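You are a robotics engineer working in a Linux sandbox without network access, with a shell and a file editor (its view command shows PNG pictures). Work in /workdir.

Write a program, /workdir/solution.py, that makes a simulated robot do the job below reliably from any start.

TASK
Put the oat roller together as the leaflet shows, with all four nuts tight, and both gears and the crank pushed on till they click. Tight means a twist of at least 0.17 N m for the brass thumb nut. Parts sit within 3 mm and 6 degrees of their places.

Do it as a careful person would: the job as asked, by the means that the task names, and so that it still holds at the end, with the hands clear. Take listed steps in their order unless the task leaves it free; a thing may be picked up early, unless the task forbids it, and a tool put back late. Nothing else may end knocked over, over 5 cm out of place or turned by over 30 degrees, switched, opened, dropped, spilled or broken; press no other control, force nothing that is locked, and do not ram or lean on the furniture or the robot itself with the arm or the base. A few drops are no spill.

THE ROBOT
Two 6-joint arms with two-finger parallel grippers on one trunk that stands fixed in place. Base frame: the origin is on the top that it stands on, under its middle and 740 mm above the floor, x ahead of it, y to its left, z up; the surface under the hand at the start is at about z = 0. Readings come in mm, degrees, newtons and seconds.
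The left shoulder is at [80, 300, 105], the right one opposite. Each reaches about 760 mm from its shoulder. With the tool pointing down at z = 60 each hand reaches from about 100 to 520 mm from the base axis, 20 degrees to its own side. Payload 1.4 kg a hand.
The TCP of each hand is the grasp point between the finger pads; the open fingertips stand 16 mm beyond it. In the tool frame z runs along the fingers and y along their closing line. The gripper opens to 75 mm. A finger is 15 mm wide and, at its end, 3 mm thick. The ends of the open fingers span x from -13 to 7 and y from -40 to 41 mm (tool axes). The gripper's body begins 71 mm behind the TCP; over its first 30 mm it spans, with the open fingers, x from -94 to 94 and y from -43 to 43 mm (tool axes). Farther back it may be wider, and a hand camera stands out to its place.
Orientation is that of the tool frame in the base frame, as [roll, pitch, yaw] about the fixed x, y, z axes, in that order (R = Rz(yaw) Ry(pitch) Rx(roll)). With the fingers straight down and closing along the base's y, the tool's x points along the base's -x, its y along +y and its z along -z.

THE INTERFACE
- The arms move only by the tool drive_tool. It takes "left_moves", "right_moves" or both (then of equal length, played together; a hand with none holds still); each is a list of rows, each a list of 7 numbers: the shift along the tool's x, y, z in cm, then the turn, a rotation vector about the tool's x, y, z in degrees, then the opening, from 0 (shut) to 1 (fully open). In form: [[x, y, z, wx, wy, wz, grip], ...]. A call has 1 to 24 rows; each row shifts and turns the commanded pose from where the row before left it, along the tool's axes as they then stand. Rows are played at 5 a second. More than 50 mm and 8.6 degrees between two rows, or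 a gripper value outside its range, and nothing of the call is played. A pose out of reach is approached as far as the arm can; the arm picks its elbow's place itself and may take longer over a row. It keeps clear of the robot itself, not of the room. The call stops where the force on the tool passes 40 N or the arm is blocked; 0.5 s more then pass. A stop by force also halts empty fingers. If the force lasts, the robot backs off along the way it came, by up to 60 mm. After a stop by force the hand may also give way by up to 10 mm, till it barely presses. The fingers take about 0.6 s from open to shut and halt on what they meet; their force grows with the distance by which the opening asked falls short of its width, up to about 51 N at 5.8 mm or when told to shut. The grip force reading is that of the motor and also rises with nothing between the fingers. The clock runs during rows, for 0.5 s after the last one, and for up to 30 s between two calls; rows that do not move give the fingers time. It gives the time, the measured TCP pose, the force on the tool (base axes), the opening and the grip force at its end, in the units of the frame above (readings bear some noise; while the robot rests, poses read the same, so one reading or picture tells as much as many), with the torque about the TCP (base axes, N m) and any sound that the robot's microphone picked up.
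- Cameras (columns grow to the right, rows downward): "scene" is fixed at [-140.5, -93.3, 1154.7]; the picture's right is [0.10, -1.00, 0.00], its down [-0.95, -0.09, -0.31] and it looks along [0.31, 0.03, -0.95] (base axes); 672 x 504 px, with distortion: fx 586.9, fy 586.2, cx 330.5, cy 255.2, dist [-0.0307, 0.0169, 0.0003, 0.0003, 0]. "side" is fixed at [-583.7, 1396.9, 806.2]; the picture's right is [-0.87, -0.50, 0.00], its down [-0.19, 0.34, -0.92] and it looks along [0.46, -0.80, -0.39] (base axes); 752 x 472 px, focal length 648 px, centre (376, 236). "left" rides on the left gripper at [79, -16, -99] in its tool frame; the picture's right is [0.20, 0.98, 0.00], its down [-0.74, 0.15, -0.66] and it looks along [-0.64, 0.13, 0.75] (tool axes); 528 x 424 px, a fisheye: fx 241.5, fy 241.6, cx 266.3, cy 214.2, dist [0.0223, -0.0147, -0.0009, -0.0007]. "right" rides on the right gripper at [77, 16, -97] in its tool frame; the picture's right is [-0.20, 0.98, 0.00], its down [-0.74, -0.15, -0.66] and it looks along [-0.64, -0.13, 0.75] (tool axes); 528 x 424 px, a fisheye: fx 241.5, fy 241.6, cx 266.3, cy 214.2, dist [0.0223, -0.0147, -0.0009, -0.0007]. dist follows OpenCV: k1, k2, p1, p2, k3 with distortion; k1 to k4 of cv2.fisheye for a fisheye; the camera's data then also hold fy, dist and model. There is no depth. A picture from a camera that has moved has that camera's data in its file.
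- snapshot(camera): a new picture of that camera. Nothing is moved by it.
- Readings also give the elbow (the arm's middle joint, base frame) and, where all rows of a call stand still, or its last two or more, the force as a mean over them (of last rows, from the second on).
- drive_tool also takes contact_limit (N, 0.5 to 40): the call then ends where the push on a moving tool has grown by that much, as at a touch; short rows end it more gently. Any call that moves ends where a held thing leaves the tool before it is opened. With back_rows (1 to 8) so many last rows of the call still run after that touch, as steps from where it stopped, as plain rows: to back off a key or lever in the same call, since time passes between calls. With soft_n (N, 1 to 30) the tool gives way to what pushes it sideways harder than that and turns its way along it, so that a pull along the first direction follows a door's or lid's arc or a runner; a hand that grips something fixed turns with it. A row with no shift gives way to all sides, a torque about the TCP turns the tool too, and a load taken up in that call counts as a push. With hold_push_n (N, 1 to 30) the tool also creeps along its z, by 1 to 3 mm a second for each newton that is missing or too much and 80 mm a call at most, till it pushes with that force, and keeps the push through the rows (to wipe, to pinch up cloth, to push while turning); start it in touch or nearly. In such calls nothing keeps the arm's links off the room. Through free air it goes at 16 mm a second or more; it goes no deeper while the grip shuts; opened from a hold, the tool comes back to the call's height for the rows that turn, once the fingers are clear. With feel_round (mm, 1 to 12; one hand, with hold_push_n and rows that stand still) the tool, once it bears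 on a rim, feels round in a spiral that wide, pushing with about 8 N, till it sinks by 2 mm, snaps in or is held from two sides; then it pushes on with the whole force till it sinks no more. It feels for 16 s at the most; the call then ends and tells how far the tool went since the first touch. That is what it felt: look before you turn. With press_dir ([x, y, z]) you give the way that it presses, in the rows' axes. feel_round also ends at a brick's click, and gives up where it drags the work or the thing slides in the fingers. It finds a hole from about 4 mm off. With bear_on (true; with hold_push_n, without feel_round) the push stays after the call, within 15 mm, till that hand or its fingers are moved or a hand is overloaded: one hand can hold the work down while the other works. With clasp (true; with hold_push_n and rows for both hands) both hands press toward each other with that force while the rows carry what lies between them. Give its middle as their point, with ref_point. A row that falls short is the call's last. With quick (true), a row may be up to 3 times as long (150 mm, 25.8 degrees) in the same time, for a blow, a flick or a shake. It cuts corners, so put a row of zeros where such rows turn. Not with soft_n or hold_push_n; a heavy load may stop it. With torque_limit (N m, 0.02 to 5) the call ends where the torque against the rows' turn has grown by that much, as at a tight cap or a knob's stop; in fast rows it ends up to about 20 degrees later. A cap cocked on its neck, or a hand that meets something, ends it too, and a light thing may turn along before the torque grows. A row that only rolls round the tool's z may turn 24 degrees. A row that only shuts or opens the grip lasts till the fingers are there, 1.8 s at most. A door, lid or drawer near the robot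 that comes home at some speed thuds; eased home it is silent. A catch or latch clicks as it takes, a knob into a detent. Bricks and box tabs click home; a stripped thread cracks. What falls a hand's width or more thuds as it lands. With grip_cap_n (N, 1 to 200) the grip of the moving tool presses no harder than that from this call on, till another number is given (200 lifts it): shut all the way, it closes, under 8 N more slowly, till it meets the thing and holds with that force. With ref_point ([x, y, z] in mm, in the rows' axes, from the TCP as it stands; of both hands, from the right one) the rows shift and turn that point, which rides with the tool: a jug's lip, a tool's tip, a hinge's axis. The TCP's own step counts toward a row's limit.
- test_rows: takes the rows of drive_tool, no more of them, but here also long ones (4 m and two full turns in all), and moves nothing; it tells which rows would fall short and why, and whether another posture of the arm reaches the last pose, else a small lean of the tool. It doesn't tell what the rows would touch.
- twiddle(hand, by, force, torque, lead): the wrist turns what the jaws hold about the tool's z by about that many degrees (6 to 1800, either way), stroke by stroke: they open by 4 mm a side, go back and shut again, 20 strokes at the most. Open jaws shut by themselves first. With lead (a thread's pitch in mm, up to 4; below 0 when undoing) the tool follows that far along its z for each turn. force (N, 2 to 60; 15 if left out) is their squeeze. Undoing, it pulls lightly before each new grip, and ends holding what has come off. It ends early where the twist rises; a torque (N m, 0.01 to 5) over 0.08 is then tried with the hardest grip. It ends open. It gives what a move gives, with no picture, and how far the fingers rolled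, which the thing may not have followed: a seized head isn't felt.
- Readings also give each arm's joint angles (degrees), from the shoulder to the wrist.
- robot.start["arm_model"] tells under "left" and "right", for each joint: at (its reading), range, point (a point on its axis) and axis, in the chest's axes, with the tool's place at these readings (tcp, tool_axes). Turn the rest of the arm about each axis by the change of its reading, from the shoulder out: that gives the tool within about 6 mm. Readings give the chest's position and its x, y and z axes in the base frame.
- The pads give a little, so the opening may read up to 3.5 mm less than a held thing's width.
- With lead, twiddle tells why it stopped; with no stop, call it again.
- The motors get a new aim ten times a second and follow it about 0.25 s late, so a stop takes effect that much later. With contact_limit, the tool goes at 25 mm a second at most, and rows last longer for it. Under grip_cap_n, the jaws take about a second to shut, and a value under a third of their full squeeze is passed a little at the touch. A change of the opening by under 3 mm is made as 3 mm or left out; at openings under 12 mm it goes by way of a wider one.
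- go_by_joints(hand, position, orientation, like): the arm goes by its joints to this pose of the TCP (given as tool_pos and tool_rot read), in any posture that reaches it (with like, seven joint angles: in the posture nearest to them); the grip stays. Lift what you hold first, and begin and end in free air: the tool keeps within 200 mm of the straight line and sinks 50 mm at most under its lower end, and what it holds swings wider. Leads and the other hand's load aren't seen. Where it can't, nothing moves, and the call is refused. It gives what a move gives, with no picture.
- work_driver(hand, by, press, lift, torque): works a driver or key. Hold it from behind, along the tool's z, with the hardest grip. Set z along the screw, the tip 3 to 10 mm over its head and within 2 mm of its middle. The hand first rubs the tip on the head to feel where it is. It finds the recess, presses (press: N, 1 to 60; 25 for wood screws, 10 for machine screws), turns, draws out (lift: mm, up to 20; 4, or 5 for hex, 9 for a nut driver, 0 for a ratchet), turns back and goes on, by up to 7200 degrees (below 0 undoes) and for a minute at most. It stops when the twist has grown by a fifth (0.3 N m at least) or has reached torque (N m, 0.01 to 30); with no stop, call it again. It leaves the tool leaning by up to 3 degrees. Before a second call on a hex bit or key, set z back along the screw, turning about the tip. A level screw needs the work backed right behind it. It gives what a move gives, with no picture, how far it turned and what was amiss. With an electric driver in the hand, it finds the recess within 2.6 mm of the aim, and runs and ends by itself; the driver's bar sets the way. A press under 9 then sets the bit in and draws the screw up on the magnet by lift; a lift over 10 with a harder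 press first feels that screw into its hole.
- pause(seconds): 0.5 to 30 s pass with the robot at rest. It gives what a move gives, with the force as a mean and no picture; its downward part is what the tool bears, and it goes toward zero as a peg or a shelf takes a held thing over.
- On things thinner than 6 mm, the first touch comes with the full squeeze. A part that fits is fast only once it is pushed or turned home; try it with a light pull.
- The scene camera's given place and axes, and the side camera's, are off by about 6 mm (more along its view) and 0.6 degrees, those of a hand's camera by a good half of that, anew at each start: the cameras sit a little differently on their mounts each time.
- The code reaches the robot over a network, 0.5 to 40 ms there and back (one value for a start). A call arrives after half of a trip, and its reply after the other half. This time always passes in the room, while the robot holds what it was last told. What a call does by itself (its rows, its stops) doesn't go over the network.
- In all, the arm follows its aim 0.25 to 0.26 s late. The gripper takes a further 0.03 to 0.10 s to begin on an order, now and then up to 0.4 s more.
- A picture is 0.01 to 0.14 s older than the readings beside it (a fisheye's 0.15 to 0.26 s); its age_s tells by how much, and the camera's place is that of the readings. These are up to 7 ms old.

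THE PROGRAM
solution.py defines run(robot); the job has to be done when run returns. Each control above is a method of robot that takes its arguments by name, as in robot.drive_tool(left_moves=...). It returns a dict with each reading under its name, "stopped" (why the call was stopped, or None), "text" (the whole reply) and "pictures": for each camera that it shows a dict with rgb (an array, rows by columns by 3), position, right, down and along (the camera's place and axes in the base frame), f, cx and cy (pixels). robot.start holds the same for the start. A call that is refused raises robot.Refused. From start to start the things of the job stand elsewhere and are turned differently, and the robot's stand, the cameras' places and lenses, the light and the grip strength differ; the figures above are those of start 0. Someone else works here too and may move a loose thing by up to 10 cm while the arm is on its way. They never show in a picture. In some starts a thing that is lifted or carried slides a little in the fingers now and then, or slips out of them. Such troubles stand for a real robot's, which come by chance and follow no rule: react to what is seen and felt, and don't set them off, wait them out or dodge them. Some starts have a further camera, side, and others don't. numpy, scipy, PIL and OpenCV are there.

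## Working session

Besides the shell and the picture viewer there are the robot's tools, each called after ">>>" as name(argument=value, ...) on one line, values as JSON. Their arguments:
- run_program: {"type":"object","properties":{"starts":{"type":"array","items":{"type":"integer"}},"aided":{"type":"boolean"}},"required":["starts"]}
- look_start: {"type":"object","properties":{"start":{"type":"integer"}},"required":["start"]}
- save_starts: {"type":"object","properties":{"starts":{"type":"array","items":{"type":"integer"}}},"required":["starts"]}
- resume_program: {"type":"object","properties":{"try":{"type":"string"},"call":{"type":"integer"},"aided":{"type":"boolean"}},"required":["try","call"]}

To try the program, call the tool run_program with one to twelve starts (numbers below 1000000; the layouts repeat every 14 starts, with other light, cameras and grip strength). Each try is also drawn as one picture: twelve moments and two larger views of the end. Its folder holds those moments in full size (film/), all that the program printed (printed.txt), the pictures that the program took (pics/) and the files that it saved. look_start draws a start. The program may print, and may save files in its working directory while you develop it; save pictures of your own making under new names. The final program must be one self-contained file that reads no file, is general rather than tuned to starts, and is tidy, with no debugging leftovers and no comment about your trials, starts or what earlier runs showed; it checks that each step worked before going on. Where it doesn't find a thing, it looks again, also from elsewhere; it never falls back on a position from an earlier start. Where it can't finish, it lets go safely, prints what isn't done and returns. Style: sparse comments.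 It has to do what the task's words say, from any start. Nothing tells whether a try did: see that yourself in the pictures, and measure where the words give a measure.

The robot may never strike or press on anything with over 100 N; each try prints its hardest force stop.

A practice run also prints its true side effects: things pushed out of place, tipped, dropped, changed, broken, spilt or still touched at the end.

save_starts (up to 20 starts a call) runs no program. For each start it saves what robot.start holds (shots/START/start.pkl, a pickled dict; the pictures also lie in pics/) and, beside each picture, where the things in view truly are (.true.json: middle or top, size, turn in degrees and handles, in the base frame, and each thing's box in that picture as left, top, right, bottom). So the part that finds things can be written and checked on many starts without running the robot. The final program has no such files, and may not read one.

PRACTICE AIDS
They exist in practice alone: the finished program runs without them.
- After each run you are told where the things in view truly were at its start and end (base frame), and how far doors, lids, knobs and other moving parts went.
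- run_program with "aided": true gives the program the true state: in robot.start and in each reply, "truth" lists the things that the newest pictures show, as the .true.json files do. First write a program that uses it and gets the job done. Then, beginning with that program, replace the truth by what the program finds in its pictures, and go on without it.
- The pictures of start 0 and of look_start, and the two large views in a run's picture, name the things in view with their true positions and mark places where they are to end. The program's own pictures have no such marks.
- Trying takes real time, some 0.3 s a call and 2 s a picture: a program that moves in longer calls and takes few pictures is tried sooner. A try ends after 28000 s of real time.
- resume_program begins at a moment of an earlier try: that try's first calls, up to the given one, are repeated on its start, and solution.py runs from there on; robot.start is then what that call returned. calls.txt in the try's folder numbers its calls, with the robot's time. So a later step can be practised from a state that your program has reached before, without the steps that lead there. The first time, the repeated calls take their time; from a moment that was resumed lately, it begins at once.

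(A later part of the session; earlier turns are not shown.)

View /tmp/m.png

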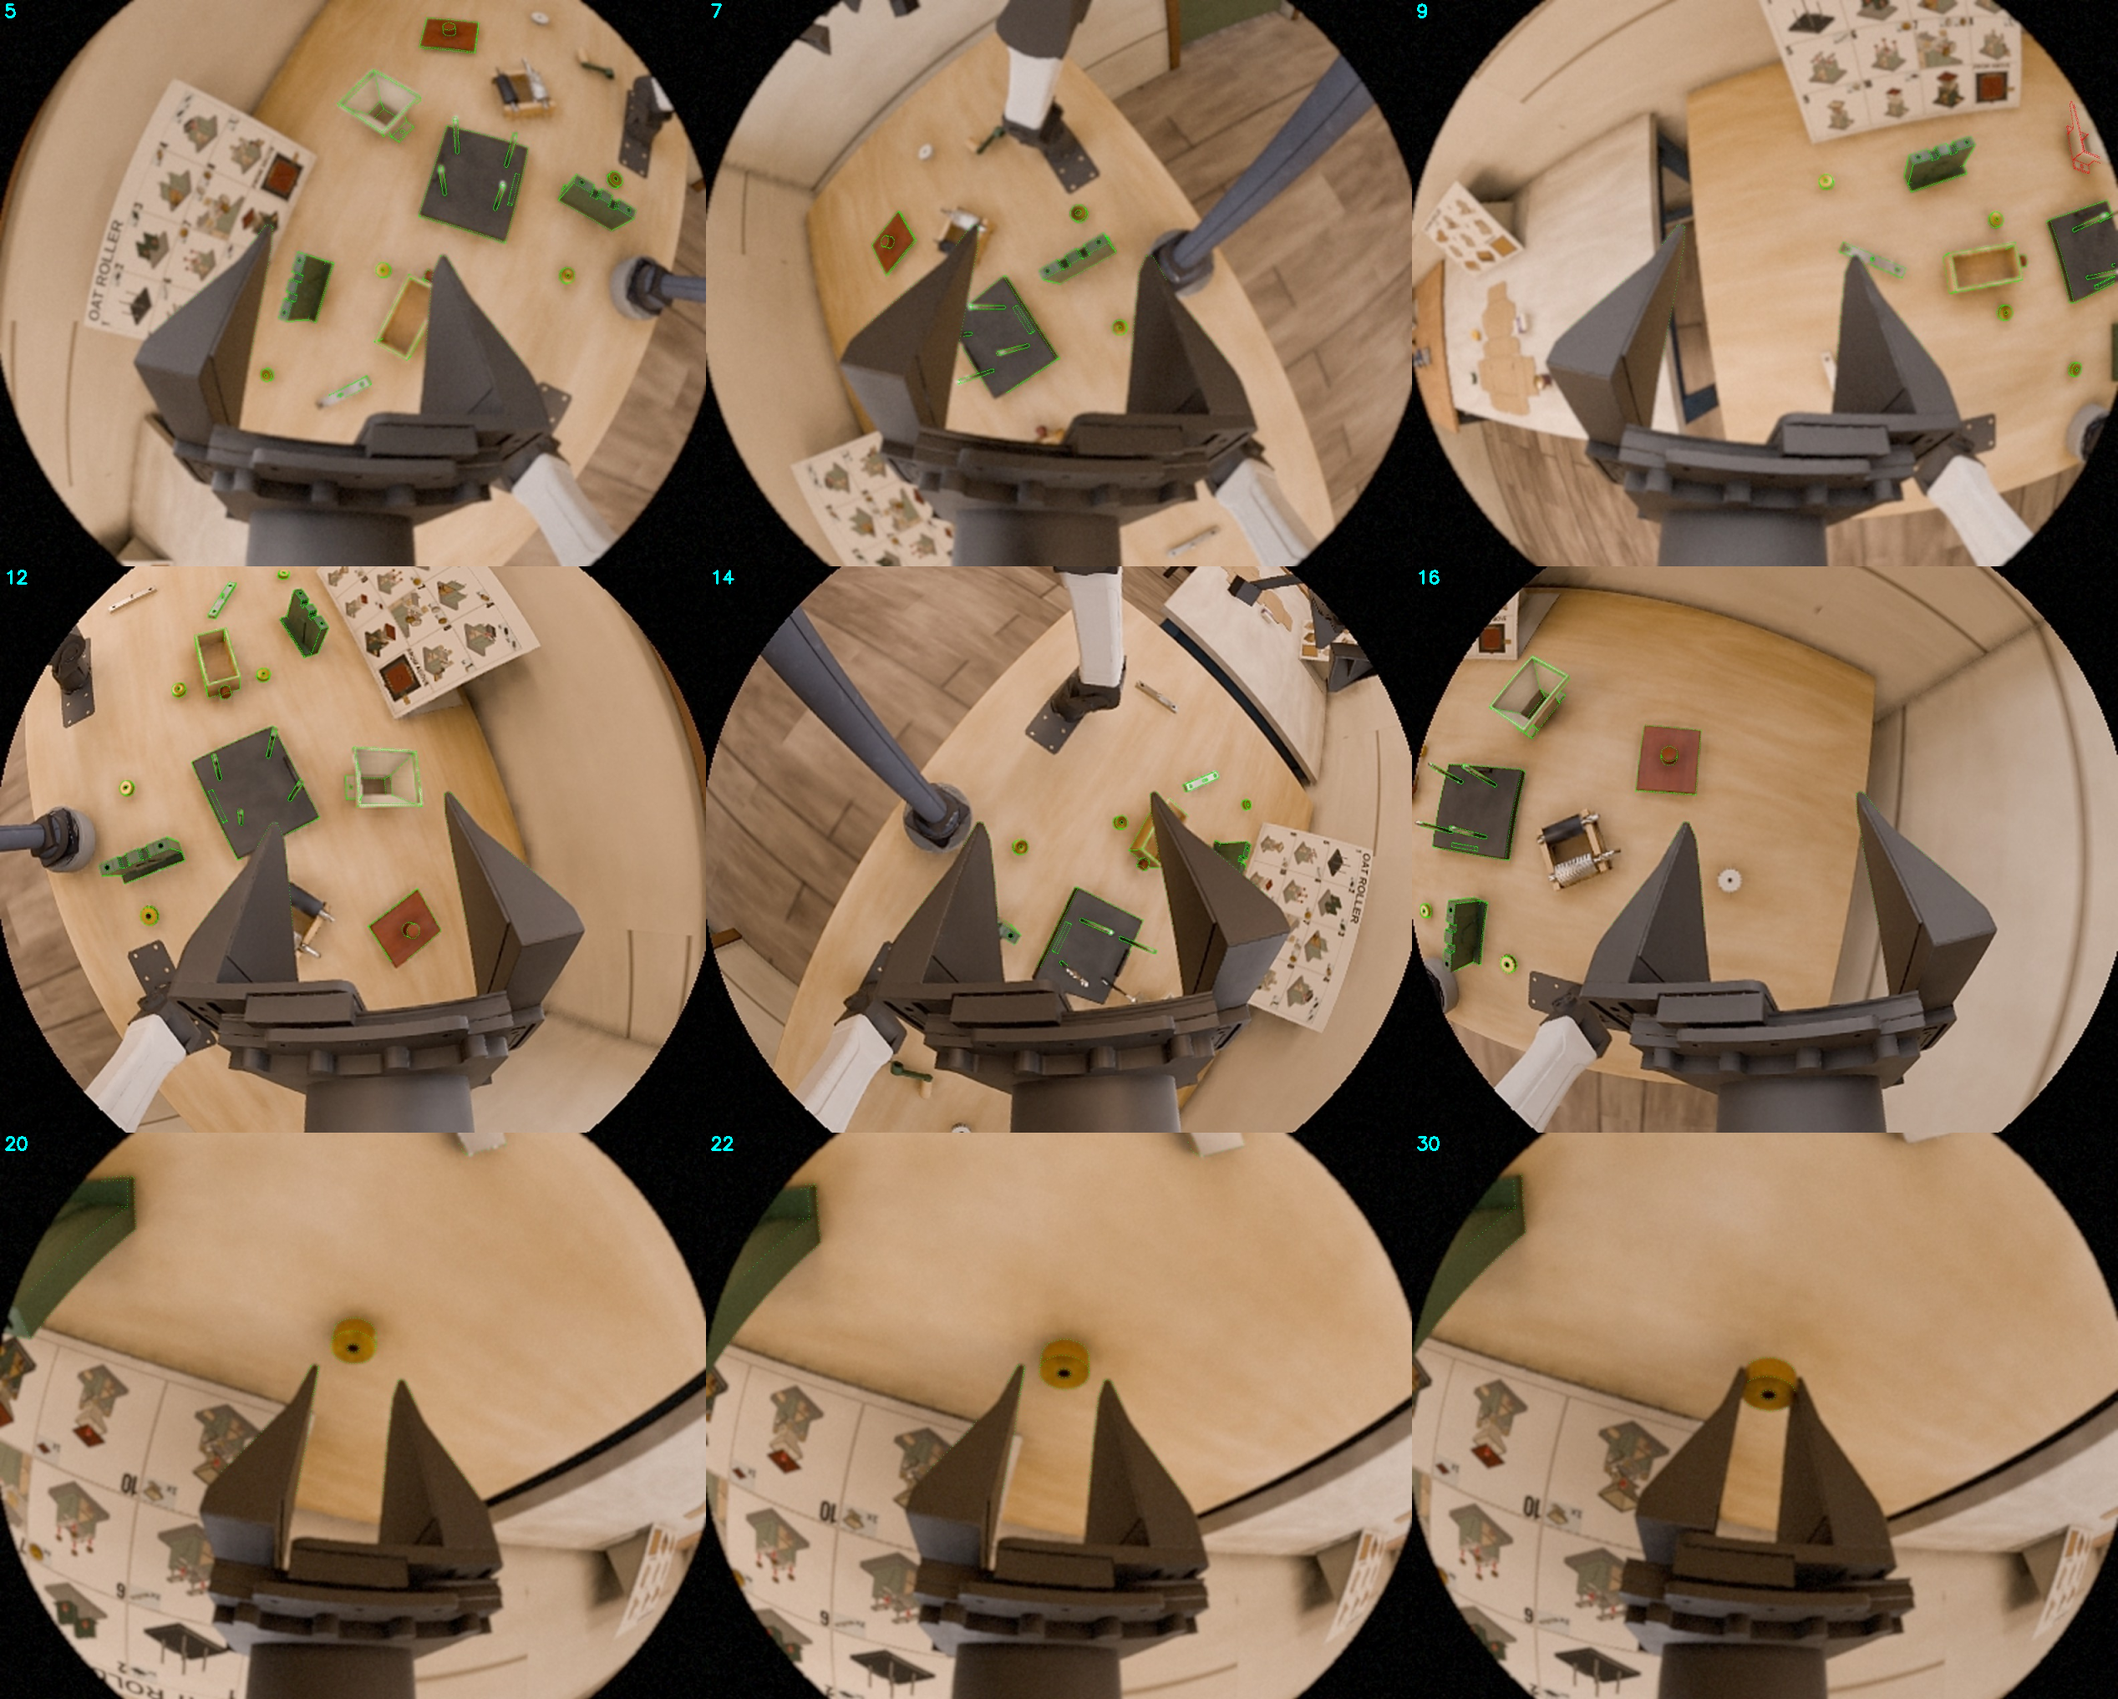

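```bash
cd /workdir; grep -n "guises(" src/*.py *.py | grep -v "^solution" | cut -c1-170; cat src/h_marm.py src/i_job.py
```

```text
src/h_find.py:128:def guises(kind, fallen=False):
src/h_find.py:130:        return guises(kind) + [Guise(kind, resting(shape_of(kind), down)) for down in TUMBLES.get(kind, ())]
src/h_find.py:303:            guise = max(guises(kind), key=lambda g: self.stock_fit(g, T))
src/h_find.py:316:        for guise in guises(kind, fallen):
src/h_find.py:321:                    found.append((0.4 * colour + edges + 0.6 * match - 0.03 * (guise not in guises(kind)), guise, T))
src/h_find.py:335:                    if kind in TWO_WAYS and guise in guises(kind):
src/j_move.py:36:    return 1.0 if kind not in TUMBLES else max(T[2, :3] @ guise.rest[2, :3] for guise in guises(kind))
src/j_move.py:163:        better = [guise for guise in guises(kind, True) if uprightness(kind, guise.rest) > uprightness(kind, thing.pose) + 0.3]
mr.py:4:    g=max(guises(t.kind,True),key=lambda g:-abs(g.rest[2,2]-t.pose[2,2]) if t.kind in ROUND else g.rest[2,:3]@t.pose[2,:3]); T=t.pose
mr.py:13:    for g in guises(kind,True)[len(guises(kind)):]:
st2.py:27:        g=guises('base')[0]; s,T=ch.edge_fit(g,shift(x,y)@rz(a))
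stoptest.py:26:        g=guises('base')[0]; s,T=ch.edge_fit(g,shift(x,y)@rz(a))


# ---------------------------------------------------------------- moving an arm

UP = np.array([0.0, 0.0, 1.0])
STIFFNESS = np.array([300, 440, 400, 11, 14.5, 11]) * np.pi / 180


class Trouble(Exception):
    """A step did not work; it may be tried again."""


class Arm(ArmModel):
    """`aim` is the commanded pose as far as it is known, `target` the readings it should lead to."""

    def __init__(self, robot, world, side):
        super().__init__(world, side)
        self.robot, self.clicked, self.hold, self.place = robot, False, None, None
        self.read(robot.start)
        self.target, self.aim, self.grip = self.q, self.chain.forward(self.q), self.opening
        self.push = None

    def read(self, reply):
        R = Rotation.from_euler('xyz', reply[self.side + '_tool_rot'], degrees=True).as_matrix()
        self.q = self.chain.inverse(pose(R, reply[self.side + '_tool_pos']))[0]
        self.opening, self.squeeze = reply[self.side + '_opening'], reply[self.side + '_finger_force']
        self.force = np.array(reply.get(self.side + '_mean force', reply[self.side + '_force']), float)
        self.torque = np.array(reply[self.side + '_wrist_torque'], float)
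        self.stopped = reply.get('stopped')
        self.clicked |= any(sound in line for line in reply.get('text', '').split('\n') if 'heard' in line for sound in ('snap', 'click'))
        self.note(reply)  #D

    @property
    def held(self):
        return next((t for t in self.world.things if t.parent is self), None)

    def give(self, q, push=None):
        """How far the soft joints must be aimed beyond q to carry the load and put a (point, force) on it."""
        loads = [push] if push else []
        if self.held and self.load:
            loads.append((apply(self.held.rel, self.held.shape.middle), self.load * UP))
        return sum((self.chain.effort(q, *load) for load in loads), np.zeros(np.shape(q))) / STIFFNESS

    def resync(self):
        self.target, self.push = self.q, None
        self.aim = self.chain.forward(self.q + self.give(self.q))

    def play(self, aims, grips, **options):
        rows, stride = [], 3 if options.get('quick') else 1
        for B, grip in zip(aims, grips):
            d, a = gap(self.aim, B)
            count, A = int(max(d / 48, a / 8.3) / stride) + 1, self.aim
            for k in range(count):
                C = blend(A, B, (k + 1) / count)
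                step, self.aim = twist_of(inv(self.aim) @ C), C
                rows.append([*map(float, step[3:] / 10), *map(float, np.degrees(step[:3])), min(grip, 75) / 75])
        self.grip = grips[-1]
        calls = -(-len(rows) // 24)
        for k in range(calls):
            part = rows[k * len(rows) // calls:(k + 1) * len(rows) // calls]
            reply = self.robot.drive_tool(**{self.side + '_moves': part}, **options)
            self.read(reply)
            if self.held and self.load and self.opening < max(self.hold.width - 6, 0.8):
                self.lose()
            if self.stopped or 'out of reach' in reply['text']:
                self.stopped = self.stopped or 'out of reach'
                self.resync()
                return False
        return True

    def lose(self):
        thing, self.load = self.held, 0.0
        self.world.put_on_table(thing, moved(thing.pose, -thing.middle[2] * UP), 30, 30)
        thing.lost = thing.dropped = True
        self.resync()
        raise Trouble('the %s slipped out of the fingers' % thing.kind)

    def follow(self, way, pace=35, trust=0.5, push=None, grip=None, rest=2, **options):
        """Goes through joint waypoints; in free air, `trust` of the remaining error is learnt."""
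        way = [self.target, *way]
        Q = np.vstack([np.linspace(a, b, int(np.abs(a - b).max()) + 2) for a, b in zip(way, way[1:])])
        share = np.linspace(0, 1, len(Q))[:, None]
        Q = Q + share * self.give(Q, push) + (1 - share) * self.give(Q, self.push)
        T = self.chain.forward(Q)
        turns = np.degrees(np.linalg.norm(log_rot(np.swapaxes(T[:-1, :3, :3], 1, 2) @ T[1:, :3, :3]), axis=1))
        time = np.cumsum(np.r_[0, np.maximum(np.linalg.norm(np.diff(T[:, :3, 3], axis=0), axis=1) / pace,
                                             turns / (20 if options.get('quick') else min(7.5, pace / 2))) + 1e-9])
        count = int(time[-1] + 1 + 1.2 * (time[-1] > 1))
        speed = np.minimum(np.minimum(np.arange(count), np.arange(count)[::-1]) + 1, 2.0)
        at = np.cumsum(speed) / speed.sum() * time[-1]
        aims = self.chain.forward(np.stack([np.interp(at, time, joint) for joint in Q.T], -1))
        aims = [*aims, *[aims[-1]] * rest]
        self.target, self.push = way[-1], push
        if not self.play(aims, [self.grip if grip is None else grip] * len(aims), **options):
            return False
        self.aim = blend(self.aim, self.chain.forward(self.q + self.give(self.q, push)), trust)
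        return True

    def line(self, T, pace=12, **options):
        A = self.tool_at(self.target)
        count = int(max(gap(A, T)) / 5) + 1
        Q, margin = self.joints_for(np.array([blend(A, T, (k + 1) / count) for k in range(count)]))
        if margin.min() < -3:
            raise Trouble('a pose is out of reach')
        return self.follow(np.clip(Q, Q_LOW - 1, Q_HIGH + 1), pace, **options)

    def retreat(self, distance=36):
        """Draws the hand back along its fingers, as far as the joints allow."""
        ways = [self.pose @ shift(z=-distance * k) for k in (1, 0.8, 0.6)] + [moved(self.pose, distance * k * UP) for k in (0.7, 0.4)]
        for T in ways:
            if self.joints_for(T)[1] > -2.5:
                return self.line(T, 8)

    def settle(self, T, point, free=UP, within=0.35):
        """Brings a point of the tool frame to where T has it; along `free` a larger error is let pass."""
        for _ in range(5):
            error = apply(self.pose, point) - apply(T, point)
            if np.linalg.norm(error - 0.65 * free * (error @ free)) < within and gap(self.pose, T)[1] < 0.5:
                break
            self.line(T, trust=0.6)
        log('settle', np.round(error, 2))  #D

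    def travel(self, q, grip=None):
        self.grip = max(self.grip, grip or 0)
        way = Room(self).route(self.target, q)
        if way is None:
            raise Trouble('no clear way for the %s arm' % self.side)
        if not self.follow(way[1:], 32 if self.held else 42, grip=grip):
            raise Trouble('the %s arm was stopped on its way: %s' % (self.side, self.stopped))

    def fingers(self, opening, **options):
        return self.play([self.aim] * 2, [opening] * 2, **options)

    def picture(self):
        self.forget_play(np.exp(-np.abs(self.q - self.seen_at).max() / 15))
        self.seen_at = self.q
        return self.robot.snapshot(camera=self.side)['pictures'][self.side]

    def look(self, view=None, skip=None):
        self.view, things = view or View(self.picture()), [t for t in self.world.things if t is not skip]
        before = self.camera  #D
        for _ in range(1 if self.settled else 2):
            tracks = self.world.observe(self, self.view, things, self.held is None and self.opening > 12)
            self.looks += sum(t.quality > 0.5 for t in tracks) > 2
        self.drawn(tracks, before)  #D


# ---------------------------------------------------------------- carrying things

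TIP = np.array([0.0, 0.0, 15.5])
SEARCH = np.array([(0, 0), (1.2, 0), (-1.2, 0), (0, 0), (0, 1), (0, -1), (2.4, 0), (-2.4, 0), (1.4, 1.2), (-1.4, -1.2), (1.4, -1.2), (-1.4, 1.2)])


class Place:
    """Where a thing is to go: it comes in against `out` and first meets its seat `entry` before the goal.

    It is let go `short` of the goal, leaning aside by `lean`, and comes to rest within `play` of `home` from the goal."""

    def __init__(self, goal, entry=0.0, play=None, out=UP, lean=(0, 0, 0), home=(0, 0, 0), short=0.0, turns=None, push=0.0):
        self.out, self.lean, self.home = np.array([out, lean, home], float)
        self.goal, self.entry, self.play, self.short, self.turns, self.push = goal, entry, play, short, turns, push

    def on(self, T):
        place = copy(self)
        place.goal, place.out, place.lean, place.home = T @ self.goal, *(T[:3, :3] @ v for v in (self.out, self.lean, self.home))
        return place

    def left(self, T):
        return (T[:3, 3] - self.goal[:3, 3]) @ self.out

    def at(self, distance, goal=None):
        return moved(self.goal if goal is None else goal, self.out * distance)

    def goals(self, kind):
        return self.goal @ (symmetries(kind) if self.turns is None else self.turns)

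    def paths(self, G):
        free = moved(self.at(self.short, G), self.home)
        return np.stack([free, self.at(self.entry / 2, G), free @ shift(z=-18), free @ shift(z=-36), self.at(self.entry + 16, G)], -3)


def shaft_seat(y, x, end, rest, push, turns=None):
    return Place(shift(x, y, SHAFT_Z) @ rest, end - x, spread(0.6, (0.5, 0.5, 0.5)), (1, 0, 0), turns=turns, push=push)


SEATS = {
    'frame': [Place(shift(STUD_X, 0, PLATE), STUD_TOP - PLATE, spread((0.1, 0.1, 0.8), (0.8, 0.6, 0.1)), lean=(2, 0, 0)).on(rz(a))
              for a in (0, 180)],
    'box': [Place(shift(0, -2.2, PLATE), FRAME_TOP - PLATE, spread((0.1, 0.1, 1), (1, 1, 0.1)), lean=(0, 4.5, 0), home=(0, 3, 0), short=5.5)],
    'fluted roller': [Place(shift(0, -ROLLER_Y, SHAFT_Z), 21, spread((0.1, 0.2, 0.5), (0.7, 0.5, 0.2)))],
    'black roller': [Place(shift(0, ROLLER_Y, SHAFT_Z), 21, spread((0.1, 0.2, 0.5), (0.7, 0.5, 0.2)))],
    'bar': [Place(shift(a * STUD_X, 0, FRAME_TOP), STUD_TOP - FRAME_TOP, spread((0.2, 0.2, 0.7), (0.5, 0.5, 0.1)),
                  lean=(min(0.5 * a, 0), 0, 0), short=5.5) for a in (-1, 1)],
    'nut': [Place(shift(*at, BAR_TOP), STUD_TOP - BAR_TOP, spread(0.3, (0.2, 0.2, 0.2)), short=6) for at in STUDS],
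    'white gear': [shaft_seat(ROLLER_Y, 48, 60, ry(90), 16)],
    'brass gear': [shaft_seat(-ROLLER_Y, 48, 74, ry(90), 16)],
    'crank': [shaft_seat(-ROLLER_Y, 61, 74, np.eye(4), 8, rx(np.arange(-45, 46, 7.5)))],
    'hopper': [Place(shift(0, 0, BAR_TOP), 11, spread((0.2, 0.2, 1), (0.8, 0.8, 0.2)))],
    'lid': [Place(shift(0, 0, BAR_TOP + 70), 6, spread((0.2, 0.2, 1.5), (1.2, 1.2, 0.2)))]}


def pick_paths(G):
    return np.stack([G, G @ shift(z=-18), G @ shift(z=-42), moved(G, 22 * UP)], -3)


def slant(paths):
    """A cost for a tilted closing line; infinite where the hand would dip into the table."""
    low = apply(paths[:, 0], hand_shape(20, 1.0).hull)[..., 2].min(-1)
    return np.where(low > -4, 0.6 * paths[:, 0, 2, 1] ** 2, np.inf)


def wrench(arm, poses, force, slack=0.0):
    """A cost for what a push with the fingertips asks of the soft wrist."""
    torque = np.abs(arm.chain.effort(arm.joints_for(poses, False)[0], TIP, force)[..., 3:]).max(-1)
    return np.where(torque < 3 + slack / 5, torque ** 2 / 2, np.inf)


def touches(spot, out, toward, azimuths, leans, opening=0):
    """Tool poses whose foremost fingertip corner touches a spot on a face that looks along `out`."""
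    side = unit(np.cross(toward, out))
    frame = pose(np.array([np.cross(side, -out), side, -out]).T, spot)
    G = frame @ rz(np.array(azimuths, float))[:, None, None] @ ry(np.array(leans, float))[:, None] @ rz(np.arange(0, 360, 15.0))
    G, tips = G.reshape(-1, 4, 4), hand_shape(opening).hull
    tips = apply(G, tips[tips[:, 2] > 15]) - spot
    weight = np.exp(-(tips @ out))[..., None]
    contact = (tips * weight).sum(1) / weight.sum(1)
    return moved(G, -contact + (contact @ out - (tips @ out).min(1))[:, None] * out)


class Choices:
    """What each grip would cost one arm at one end of a carry; the exact cost is worked out on demand."""

    def __init__(self, room, grips, paths, spares, costs=0.0):
        self.room, self.grips, self.paths, self.spares, self.known = room, grips, paths, spares, {}
        self.costs = costs + slant(paths.reshape(-1, *paths.shape[2:])).reshape(paths.shape[:2])
        self.bound = (self.costs + strain(room.arm, paths, room.slack).max(-1)).min(1)

    def exact(self, i):
        """Cost, index of the path, and the room to leave beside each finger."""
        if i not in self.known:
            for k, spare in enumerate(self.spares):
                cost, j = self.room.best(self.paths[i], self.costs[i], self.grips[i].opening(spare))
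                self.known[i] = cost + k, j, spare
                if j is not None:
                    break
        return self.known[i]

    def some(self, count):
        """The cheaper of the ways that work."""
        order = [i for i in np.argsort(self.bound + [g.cost for g in self.grips]) if self.bound[i] < np.inf]
        return list(islice((Way(self, i) for i in order if self.exact(i)[0] < np.inf), count))


class Way:
    """How one arm uses one grip at one end of a carry."""

    def __init__(self, choices, i):
        self.arm, self.grip = choices.room.arm, choices.grips[i]
        cost, self.index, self.spare = choices.exact(i)
        self.cost, self.path, self.swept = cost + self.grip.cost, choices.paths[i][self.index], np.zeros((0, 4))

    @property
    def zone(self):
        """Spheres round the room that it needs."""
        arm, hand = self.arm, hand_shape(round(self.grip.opening(self.spare)), self.arm.chain.sign).balls
        C, r = arm_balls(arm, arm.joints_for(self.path[0], False)[0], False)
        return np.vstack([np.c_[C, r], self.swept, *[placed(T, hand) for T in self.path]])


def placed(T, balls):
    return np.c_[apply(T, balls[:, :3]), balls[:, 3]]


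def by_cost(ways):
    return sorted(ways, key=lambda way: way.cost)


def pick_choices(room, kind, T, grips):
    tools = np.array([g.tool for g in grips])[:, None]
    return Choices(room, grips, pick_paths(T @ symmetries(kind) @ tools), (6, 3))


def place_costs(arm, place, goals, G, slack=0.0):
    """What it costs to push a thing home with the tool at G, and to leave it swung away from its rest."""
    costs = wrench(arm, G, -place.push * place.out, slack) if place.push else 0.0
    return costs + 8 * (place.turns is not None) * (1 - goals[..., 2, 2])


def place_choices(room, kind, place, grips):
    goals = place.goals(kind)
    G = goals @ np.array([g.tool for g in grips])[:, None]
    return Choices(room, grips, place.paths(G), (3.5, 2), place_costs(room.arm, place, goals, G, room.slack))


def cheapest(first, second):
    """The way to pick whose grip serves both ends of a carry best, in a list that is empty if there is none."""
    own = np.array([g.cost for g in first.grips])
    bound, found = own + first.bound + second.bound, []
    for i in np.argsort(bound):
        least = found[0].cost if found else np.inf
        if bound[i] >= least - 0.3:
            break
        cost = own[i] + second.exact(i)[0]
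        if cost + first.bound[i] < least and cost + first.exact(i)[0] < least:
            found = [Way(first, i)]
            found[0].cost += second.exact(i)[0]
    return found


def overhang(arm, T):
    """How far the fingertips would reach into the table with the held thing at T."""
    low = apply(T @ inv(arm.held.rel), hand_shape(round(arm.opening)).hull)[:, 2].min()
    return np.clip(0.5 - low, 0, 10) * (arm.held.kind not in ROLLERS)


class Hands(Scout):
    """Picking up and putting down."""

    def grasp(self, thing, way):
        arm, grip, turn = way.arm, way.grip, symmetries(thing.kind)[way.index]
        tool, centre, self.tried = turn @ grip.tool, apply(turn, grip.centre), grip
        log('PICK', thing.kind, arm.side, np.round(thing.pose[:3, 3]), 'tool z', np.round((thing.pose @ tool)[:3, 2], 2), 'x', np.round((thing.pose @ tool)[:3, 0], 2), 'centre', grip.centre, 'cost', round(grip.cost, 2), round(way.cost, 2), way.spare)  #D
        self.go(arm, arm.joints_for(thing.pose @ tool @ shift(z=-42))[0], grip.opening(way.spare))
        self.world.loosen(thing, spread((0, 0, thing.turn_shows), (1, 1, 0)), flat_axes(thing))
        self.sight(arm, thing)
        arm.line(thing.pose @ tool @ shift(z=-18))
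        self.sight(arm, thing)
        arm.line(thing.pose @ tool, 8)
        arm.settle(thing.pose @ tool, apply(inv(tool), centre), within=0.6)
        arm.hold = Grip(tool, centre, grip.width, grip.cost)

    def pick(self, thing, way):
        self.grasp(thing, way)
        arm, grip, tool, centre = way.arm, way.grip, way.arm.hold.tool, way.arm.hold.centre
        arm.hold.origin, arm.hold.match = arm.pose, thing.match or 0
        if thing.outline[:, 2].min() < 14:
            thing.stood = thing.pose
        self.world.hand_over(thing, arm)
        arm.fingers(0)
        log('closed', arm.opening, 'for', grip.width, 'rel', np.round(twist_of(inv(tool) @ inv(thing.rel)) * [57.3, 57.3, 57.3, 1, 1, 1], 1))  #D
        if not max(grip.width - 4.5, 0.8) < arm.opening < grip.width + 2.5:
            self.let_go(arm, max(grip.opening(way.spare), arm.opening + 6), None)
            thing.lost = True
            raise Trouble('the grip on the %s failed' % thing.kind)
        axes = pose(tool[:3, :3], centre)
        self.world.loosen(thing, spread((1.5, 0.5, 1.5), (0.4, 1.5, 0.4)), axes)
        self.world.pin(thing, inv(tool), spread((0.5, 20, 0.5), (20, 0.2, 20)), axes)
        arm.load = WEIGHT.get(thing.kind, 0.3)
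        arm.line(moved(arm.pose, 22 * UP), 8, rest=2)
        self.check_hold(arm, 1.0)

    def check_hold(self, arm, slip):
        """Sees how the held thing lies in the fingers now; True if it has slid."""
        thing, sd = arm.held, spread((0.4, 1.5, 0.8), (1, 0.1, 1))
        before, axes = thing.rel, pose(inv(thing.rel)[:3, :3], arm.hold.centre)
        self.world.loosen(thing, slip * sd, axes)
        arm.look()
        swung = sd * (1, 8, 1, 1, 1, 1)
        self.world.widen(arm, arm.view, thing, (swung, 4 * sd, 8 * sd), axes, np.clip(arm.hold.match - 0.14, 0.42, 0.62))
        arm.hold.match = max(arm.hold.match, thing.match or 0)
        log('in hand', np.round(twist_of(inv(arm.hold.tool) @ inv(thing.rel)) * [57.3, 57.3, 57.3, 1, 1, 1], 1), thing.match, 'F', arm.force, arm.torque)  #D
        return max(gap(before @ axes, thing.rel @ axes)) > 3.5

    def let_go(self, arm, opening, parent):
        thing = arm.held
        self.world.hand_over(thing, parent)
        arm.load, arm.push, arm.target = 0.0, None, arm.q
        arm.play([arm.chain.forward(arm.q)] * 3, [arm.grip, opening, opening])
        self.world.loosen(thing, spread(0.7, 0.7))
        arm.retreat()

    def carry(self, arm, place):
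        """Brings the held thing to just before its place; returns the goal chosen and the room beside the fingers."""
        thing, arm.place = arm.held, place
        for _ in range(3):
            grip = Grip(inv(thing.rel), arm.hold.centre, arm.hold.width, 0)
            cost, j, spare = place_choices(Room(arm, alone=True, slack=2.5), thing.kind, place, [grip]).exact(0)
            if j is None:
                raise Trouble('the %s cannot be put in place as it is held' % thing.kind)
            turn = inv(place.goal) @ place.goals(thing.kind)[j]
            log('CARRY', thing.kind, round(cost, 1), 'tool z', np.round((place.goal @ turn @ grip.tool)[:3, 2], 2))  #D
            self.go(arm, arm.joints_for(place.at(place.entry + 16) @ turn @ grip.tool)[0])
            if not self.check_hold(arm, 1.5):
                break
        return turn, spare

    def set_down(self, arm, T):
        thing, place = arm.held, Place(moved(T, overhang(arm, T) * UP), 8 * (arm.held.kind in ROLLERS))
        turn, spare = self.carry(arm, place)
        arm.line(place.at(5) @ turn @ inv(thing.rel))
        arm.line(place.at(-1.5) @ turn @ inv(thing.rel), 3, trust=0)
        self.let_go(arm, arm.hold.opening(spare), None)
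        self.world.put_on_table(thing, T if thing.kind in ROLLERS else T @ turn, 2, 3)
        if thing.dropped:
            self.refind(thing)
        else:
            self.sight(arm, thing)

    def insert(self, arm, locate):
        """Feeds the held thing a little way into the place that `locate` gives from what is known."""
        thing = arm.held
        turn, spare = self.carry(arm, locate())
        for offset in SEARCH:
            for _ in range(2):
                place = locate()
                T = place.at(place.entry + 3) @ turn @ inv(thing.rel)
                arm.line(T, 6)
                self.check_hold(arm, 0.3)
                place = locate()
                if gap(T @ thing.rel, place.at(place.entry + 3) @ turn)[0] < 1.5:
                    break
            across = unit(np.cross(place.out, thing.middle - arm.camera[:3, 3]))
            T = moved(place.at(place.entry + 2.5), offset @ np.array([np.cross(across, place.out), across])) @ turn @ inv(thing.rel)
            arm.line(T)
            arm.settle(T, thing.rel[:3, 3], place.out)
            before, depth = arm.force, 8.5 if place.push else min(5.0, place.entry - place.short - 1.5 * bool(place.short))
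            arm.line(moved(T, -place.out * (2.5 + depth)), 1.5, trust=0, contact_limit=14)
            left, resisted = place.left(thing.pose), (arm.force - before) @ place.out > 5
            log('bite', offset, 'left', round(left, 1), 'of', place.entry, 'F', arm.force - before, arm.torque, 'off', self.off(thing, place, turn), arm.stopped)  #D
            if left < place.entry - 5.7 or (not place.push and not resisted and left < place.entry - depth + 1.9):
                return turn, spare
            arm.line(T, 3, trust=0)
        raise Trouble('the %s does not go in' % thing.kind)

    def slide(self, arm, place, turn, end, lean=0.0, within=1.6, tries=7):
        """Slides the held thing on until it is `end` from its goal, freeing it where it catches; True if it got there."""
        thing, left = arm.held, None
        side = unit(np.cross(place.out, (0.1, 1, 0.1)))
        for k in range(tries):
            wander = lean + 1.2 * min(k, 1) * rotvec(2.4 * k * place.out) @ side
            tool = moved(place.goal, wander) @ turn @ inv(thing.rel)
            if k:
                arm.line(place.at(min(left + 2.5, place.entry - 2), tool), 3, trust=0)
            arm.line(place.at(end - 1.5, tool), 5, trust=0, contact_limit=6 + arm.load + 1.5 * k)
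            if k % 3 == 2:
                self.check_hold(arm, 0.7)
            left = place.left(thing.pose)
            log('slide', k, 'F', arm.force, arm.torque, 'off', self.off(thing, place, turn), arm.stopped)  #D
            if left < end + within:
                return True
        return False

    def off(self, thing, place, turn):  #D
        return np.round(twist_of(inv(place.goal @ turn) @ thing.pose) * [57.3, 57.3, 57.3, 1, 1, 1], 1)  #D

    def poise(self, spots, out, leans, force, distance, opening=0, skip=(), extra=()):
        """Brings a fingertip to some distance before one of some spots on a face that looks along `out`: (arm, touching pose)."""
        found = []
        for arm, spot in product(self.arms, spots):
            G = touches(spot, out, (0.1, 0.3, 1), range(0, 360, 30), leans, opening)
            paths = np.stack([moved(G, d * out) for d in (3, distance / 2, distance)], 1)
            costs = wrench(arm, G, -force * out) + 2 * (1 + G[:, :3, 2] @ out)
            costs += sum(3 * old.cost * (G[:, :3, 2] @ old.way > 0.9) for old in self.poised if old.arm is arm)
            cost, i = Room(arm, skip, extra, True).best(paths, costs, opening, 300)
            if i is not None:
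                found.append((cost, arm, G[i]))
        if not found:
            raise Trouble('no finger gets to the place to push')
        cost, arm, G = min(found, key=lambda f: f[0])
        log('POISE', arm.side, cost, np.round(G[:3, 2], 2), np.round(out, 2))  #D
        self.tried = SimpleNamespace(arm=arm, way=G[:3, 2], cost=0.0)
        self.poised.append(self.tried)
        self.go(arm, arm.joints_for(moved(G, distance * out))[0], opening)
        return arm, G

    def press(self, thing, place, spots, forces, opening=0, lean=60, enough=np.inf):
        """Presses a thing on toward its place with the fingertips, at one of some spots (in its frame)."""
        before = thing.pose
        arm, G = self.poise(apply(before, spots), place.out, range(0, lean + 1, 12), min(forces[-1], enough, 18), 30, opening)
        arm.look()
        G, place = thing.pose @ inv(before) @ G, place.on(thing.pose @ inv(before))
        arm.line(place.at(3, G))
        T = place.at(-place.left(thing.pose), G)
        self.push(arm, T, TIP, place.out, forces, enough)
        arm.line(place.at(30, T))
        return arm

    def shove(self, thing, goal, spot, out, past=0.8):
        """Moves a light thing sideways to a goal, with a fingertip on a spot (in its frame) that looks along `out`."""
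        before, distance = self.base.pose, max((apply(thing.pose, spot) - apply(goal, spot)) @ out, 0) + 14
        arm, G = self.poise([apply(goal, spot)], out, range(15, 91, 15), 3, distance, 0, (thing,), [(thing.shape, goal)])
        arm.look()
        G = self.base.pose @ inv(before) @ G
        arm.line(moved(G, distance * out))
        arm.line(moved(G, -past * out), 2.5, trust=0, rest=3)
        arm.line(moved(G, 14 * out), 5)
        return arm

    def push(self, arm, T, point, out, forces, enough=np.inf):
        """Pushes harder and harder, till there is a click or the force felt is enough."""
        arm.clicked, idle = False, arm.force
        for force in forces:
            went = arm.line(T, 3, trust=0, push=(point, -force * out), rest=3)
            log('push', force, 'F', round((arm.force - idle) @ out, 1), arm.force, arm.torque, 'off', apply(arm.pose, point) - apply(T, point), round(gap(arm.pose, T)[1], 1), arm.clicked)  #D
            if arm.clicked or not went or (arm.force - idle) @ out > enough or (apply(T, point) - apply(arm.pose, point)) @ out > 6:
                break
        arm.line(T, 3, trust=0)
```

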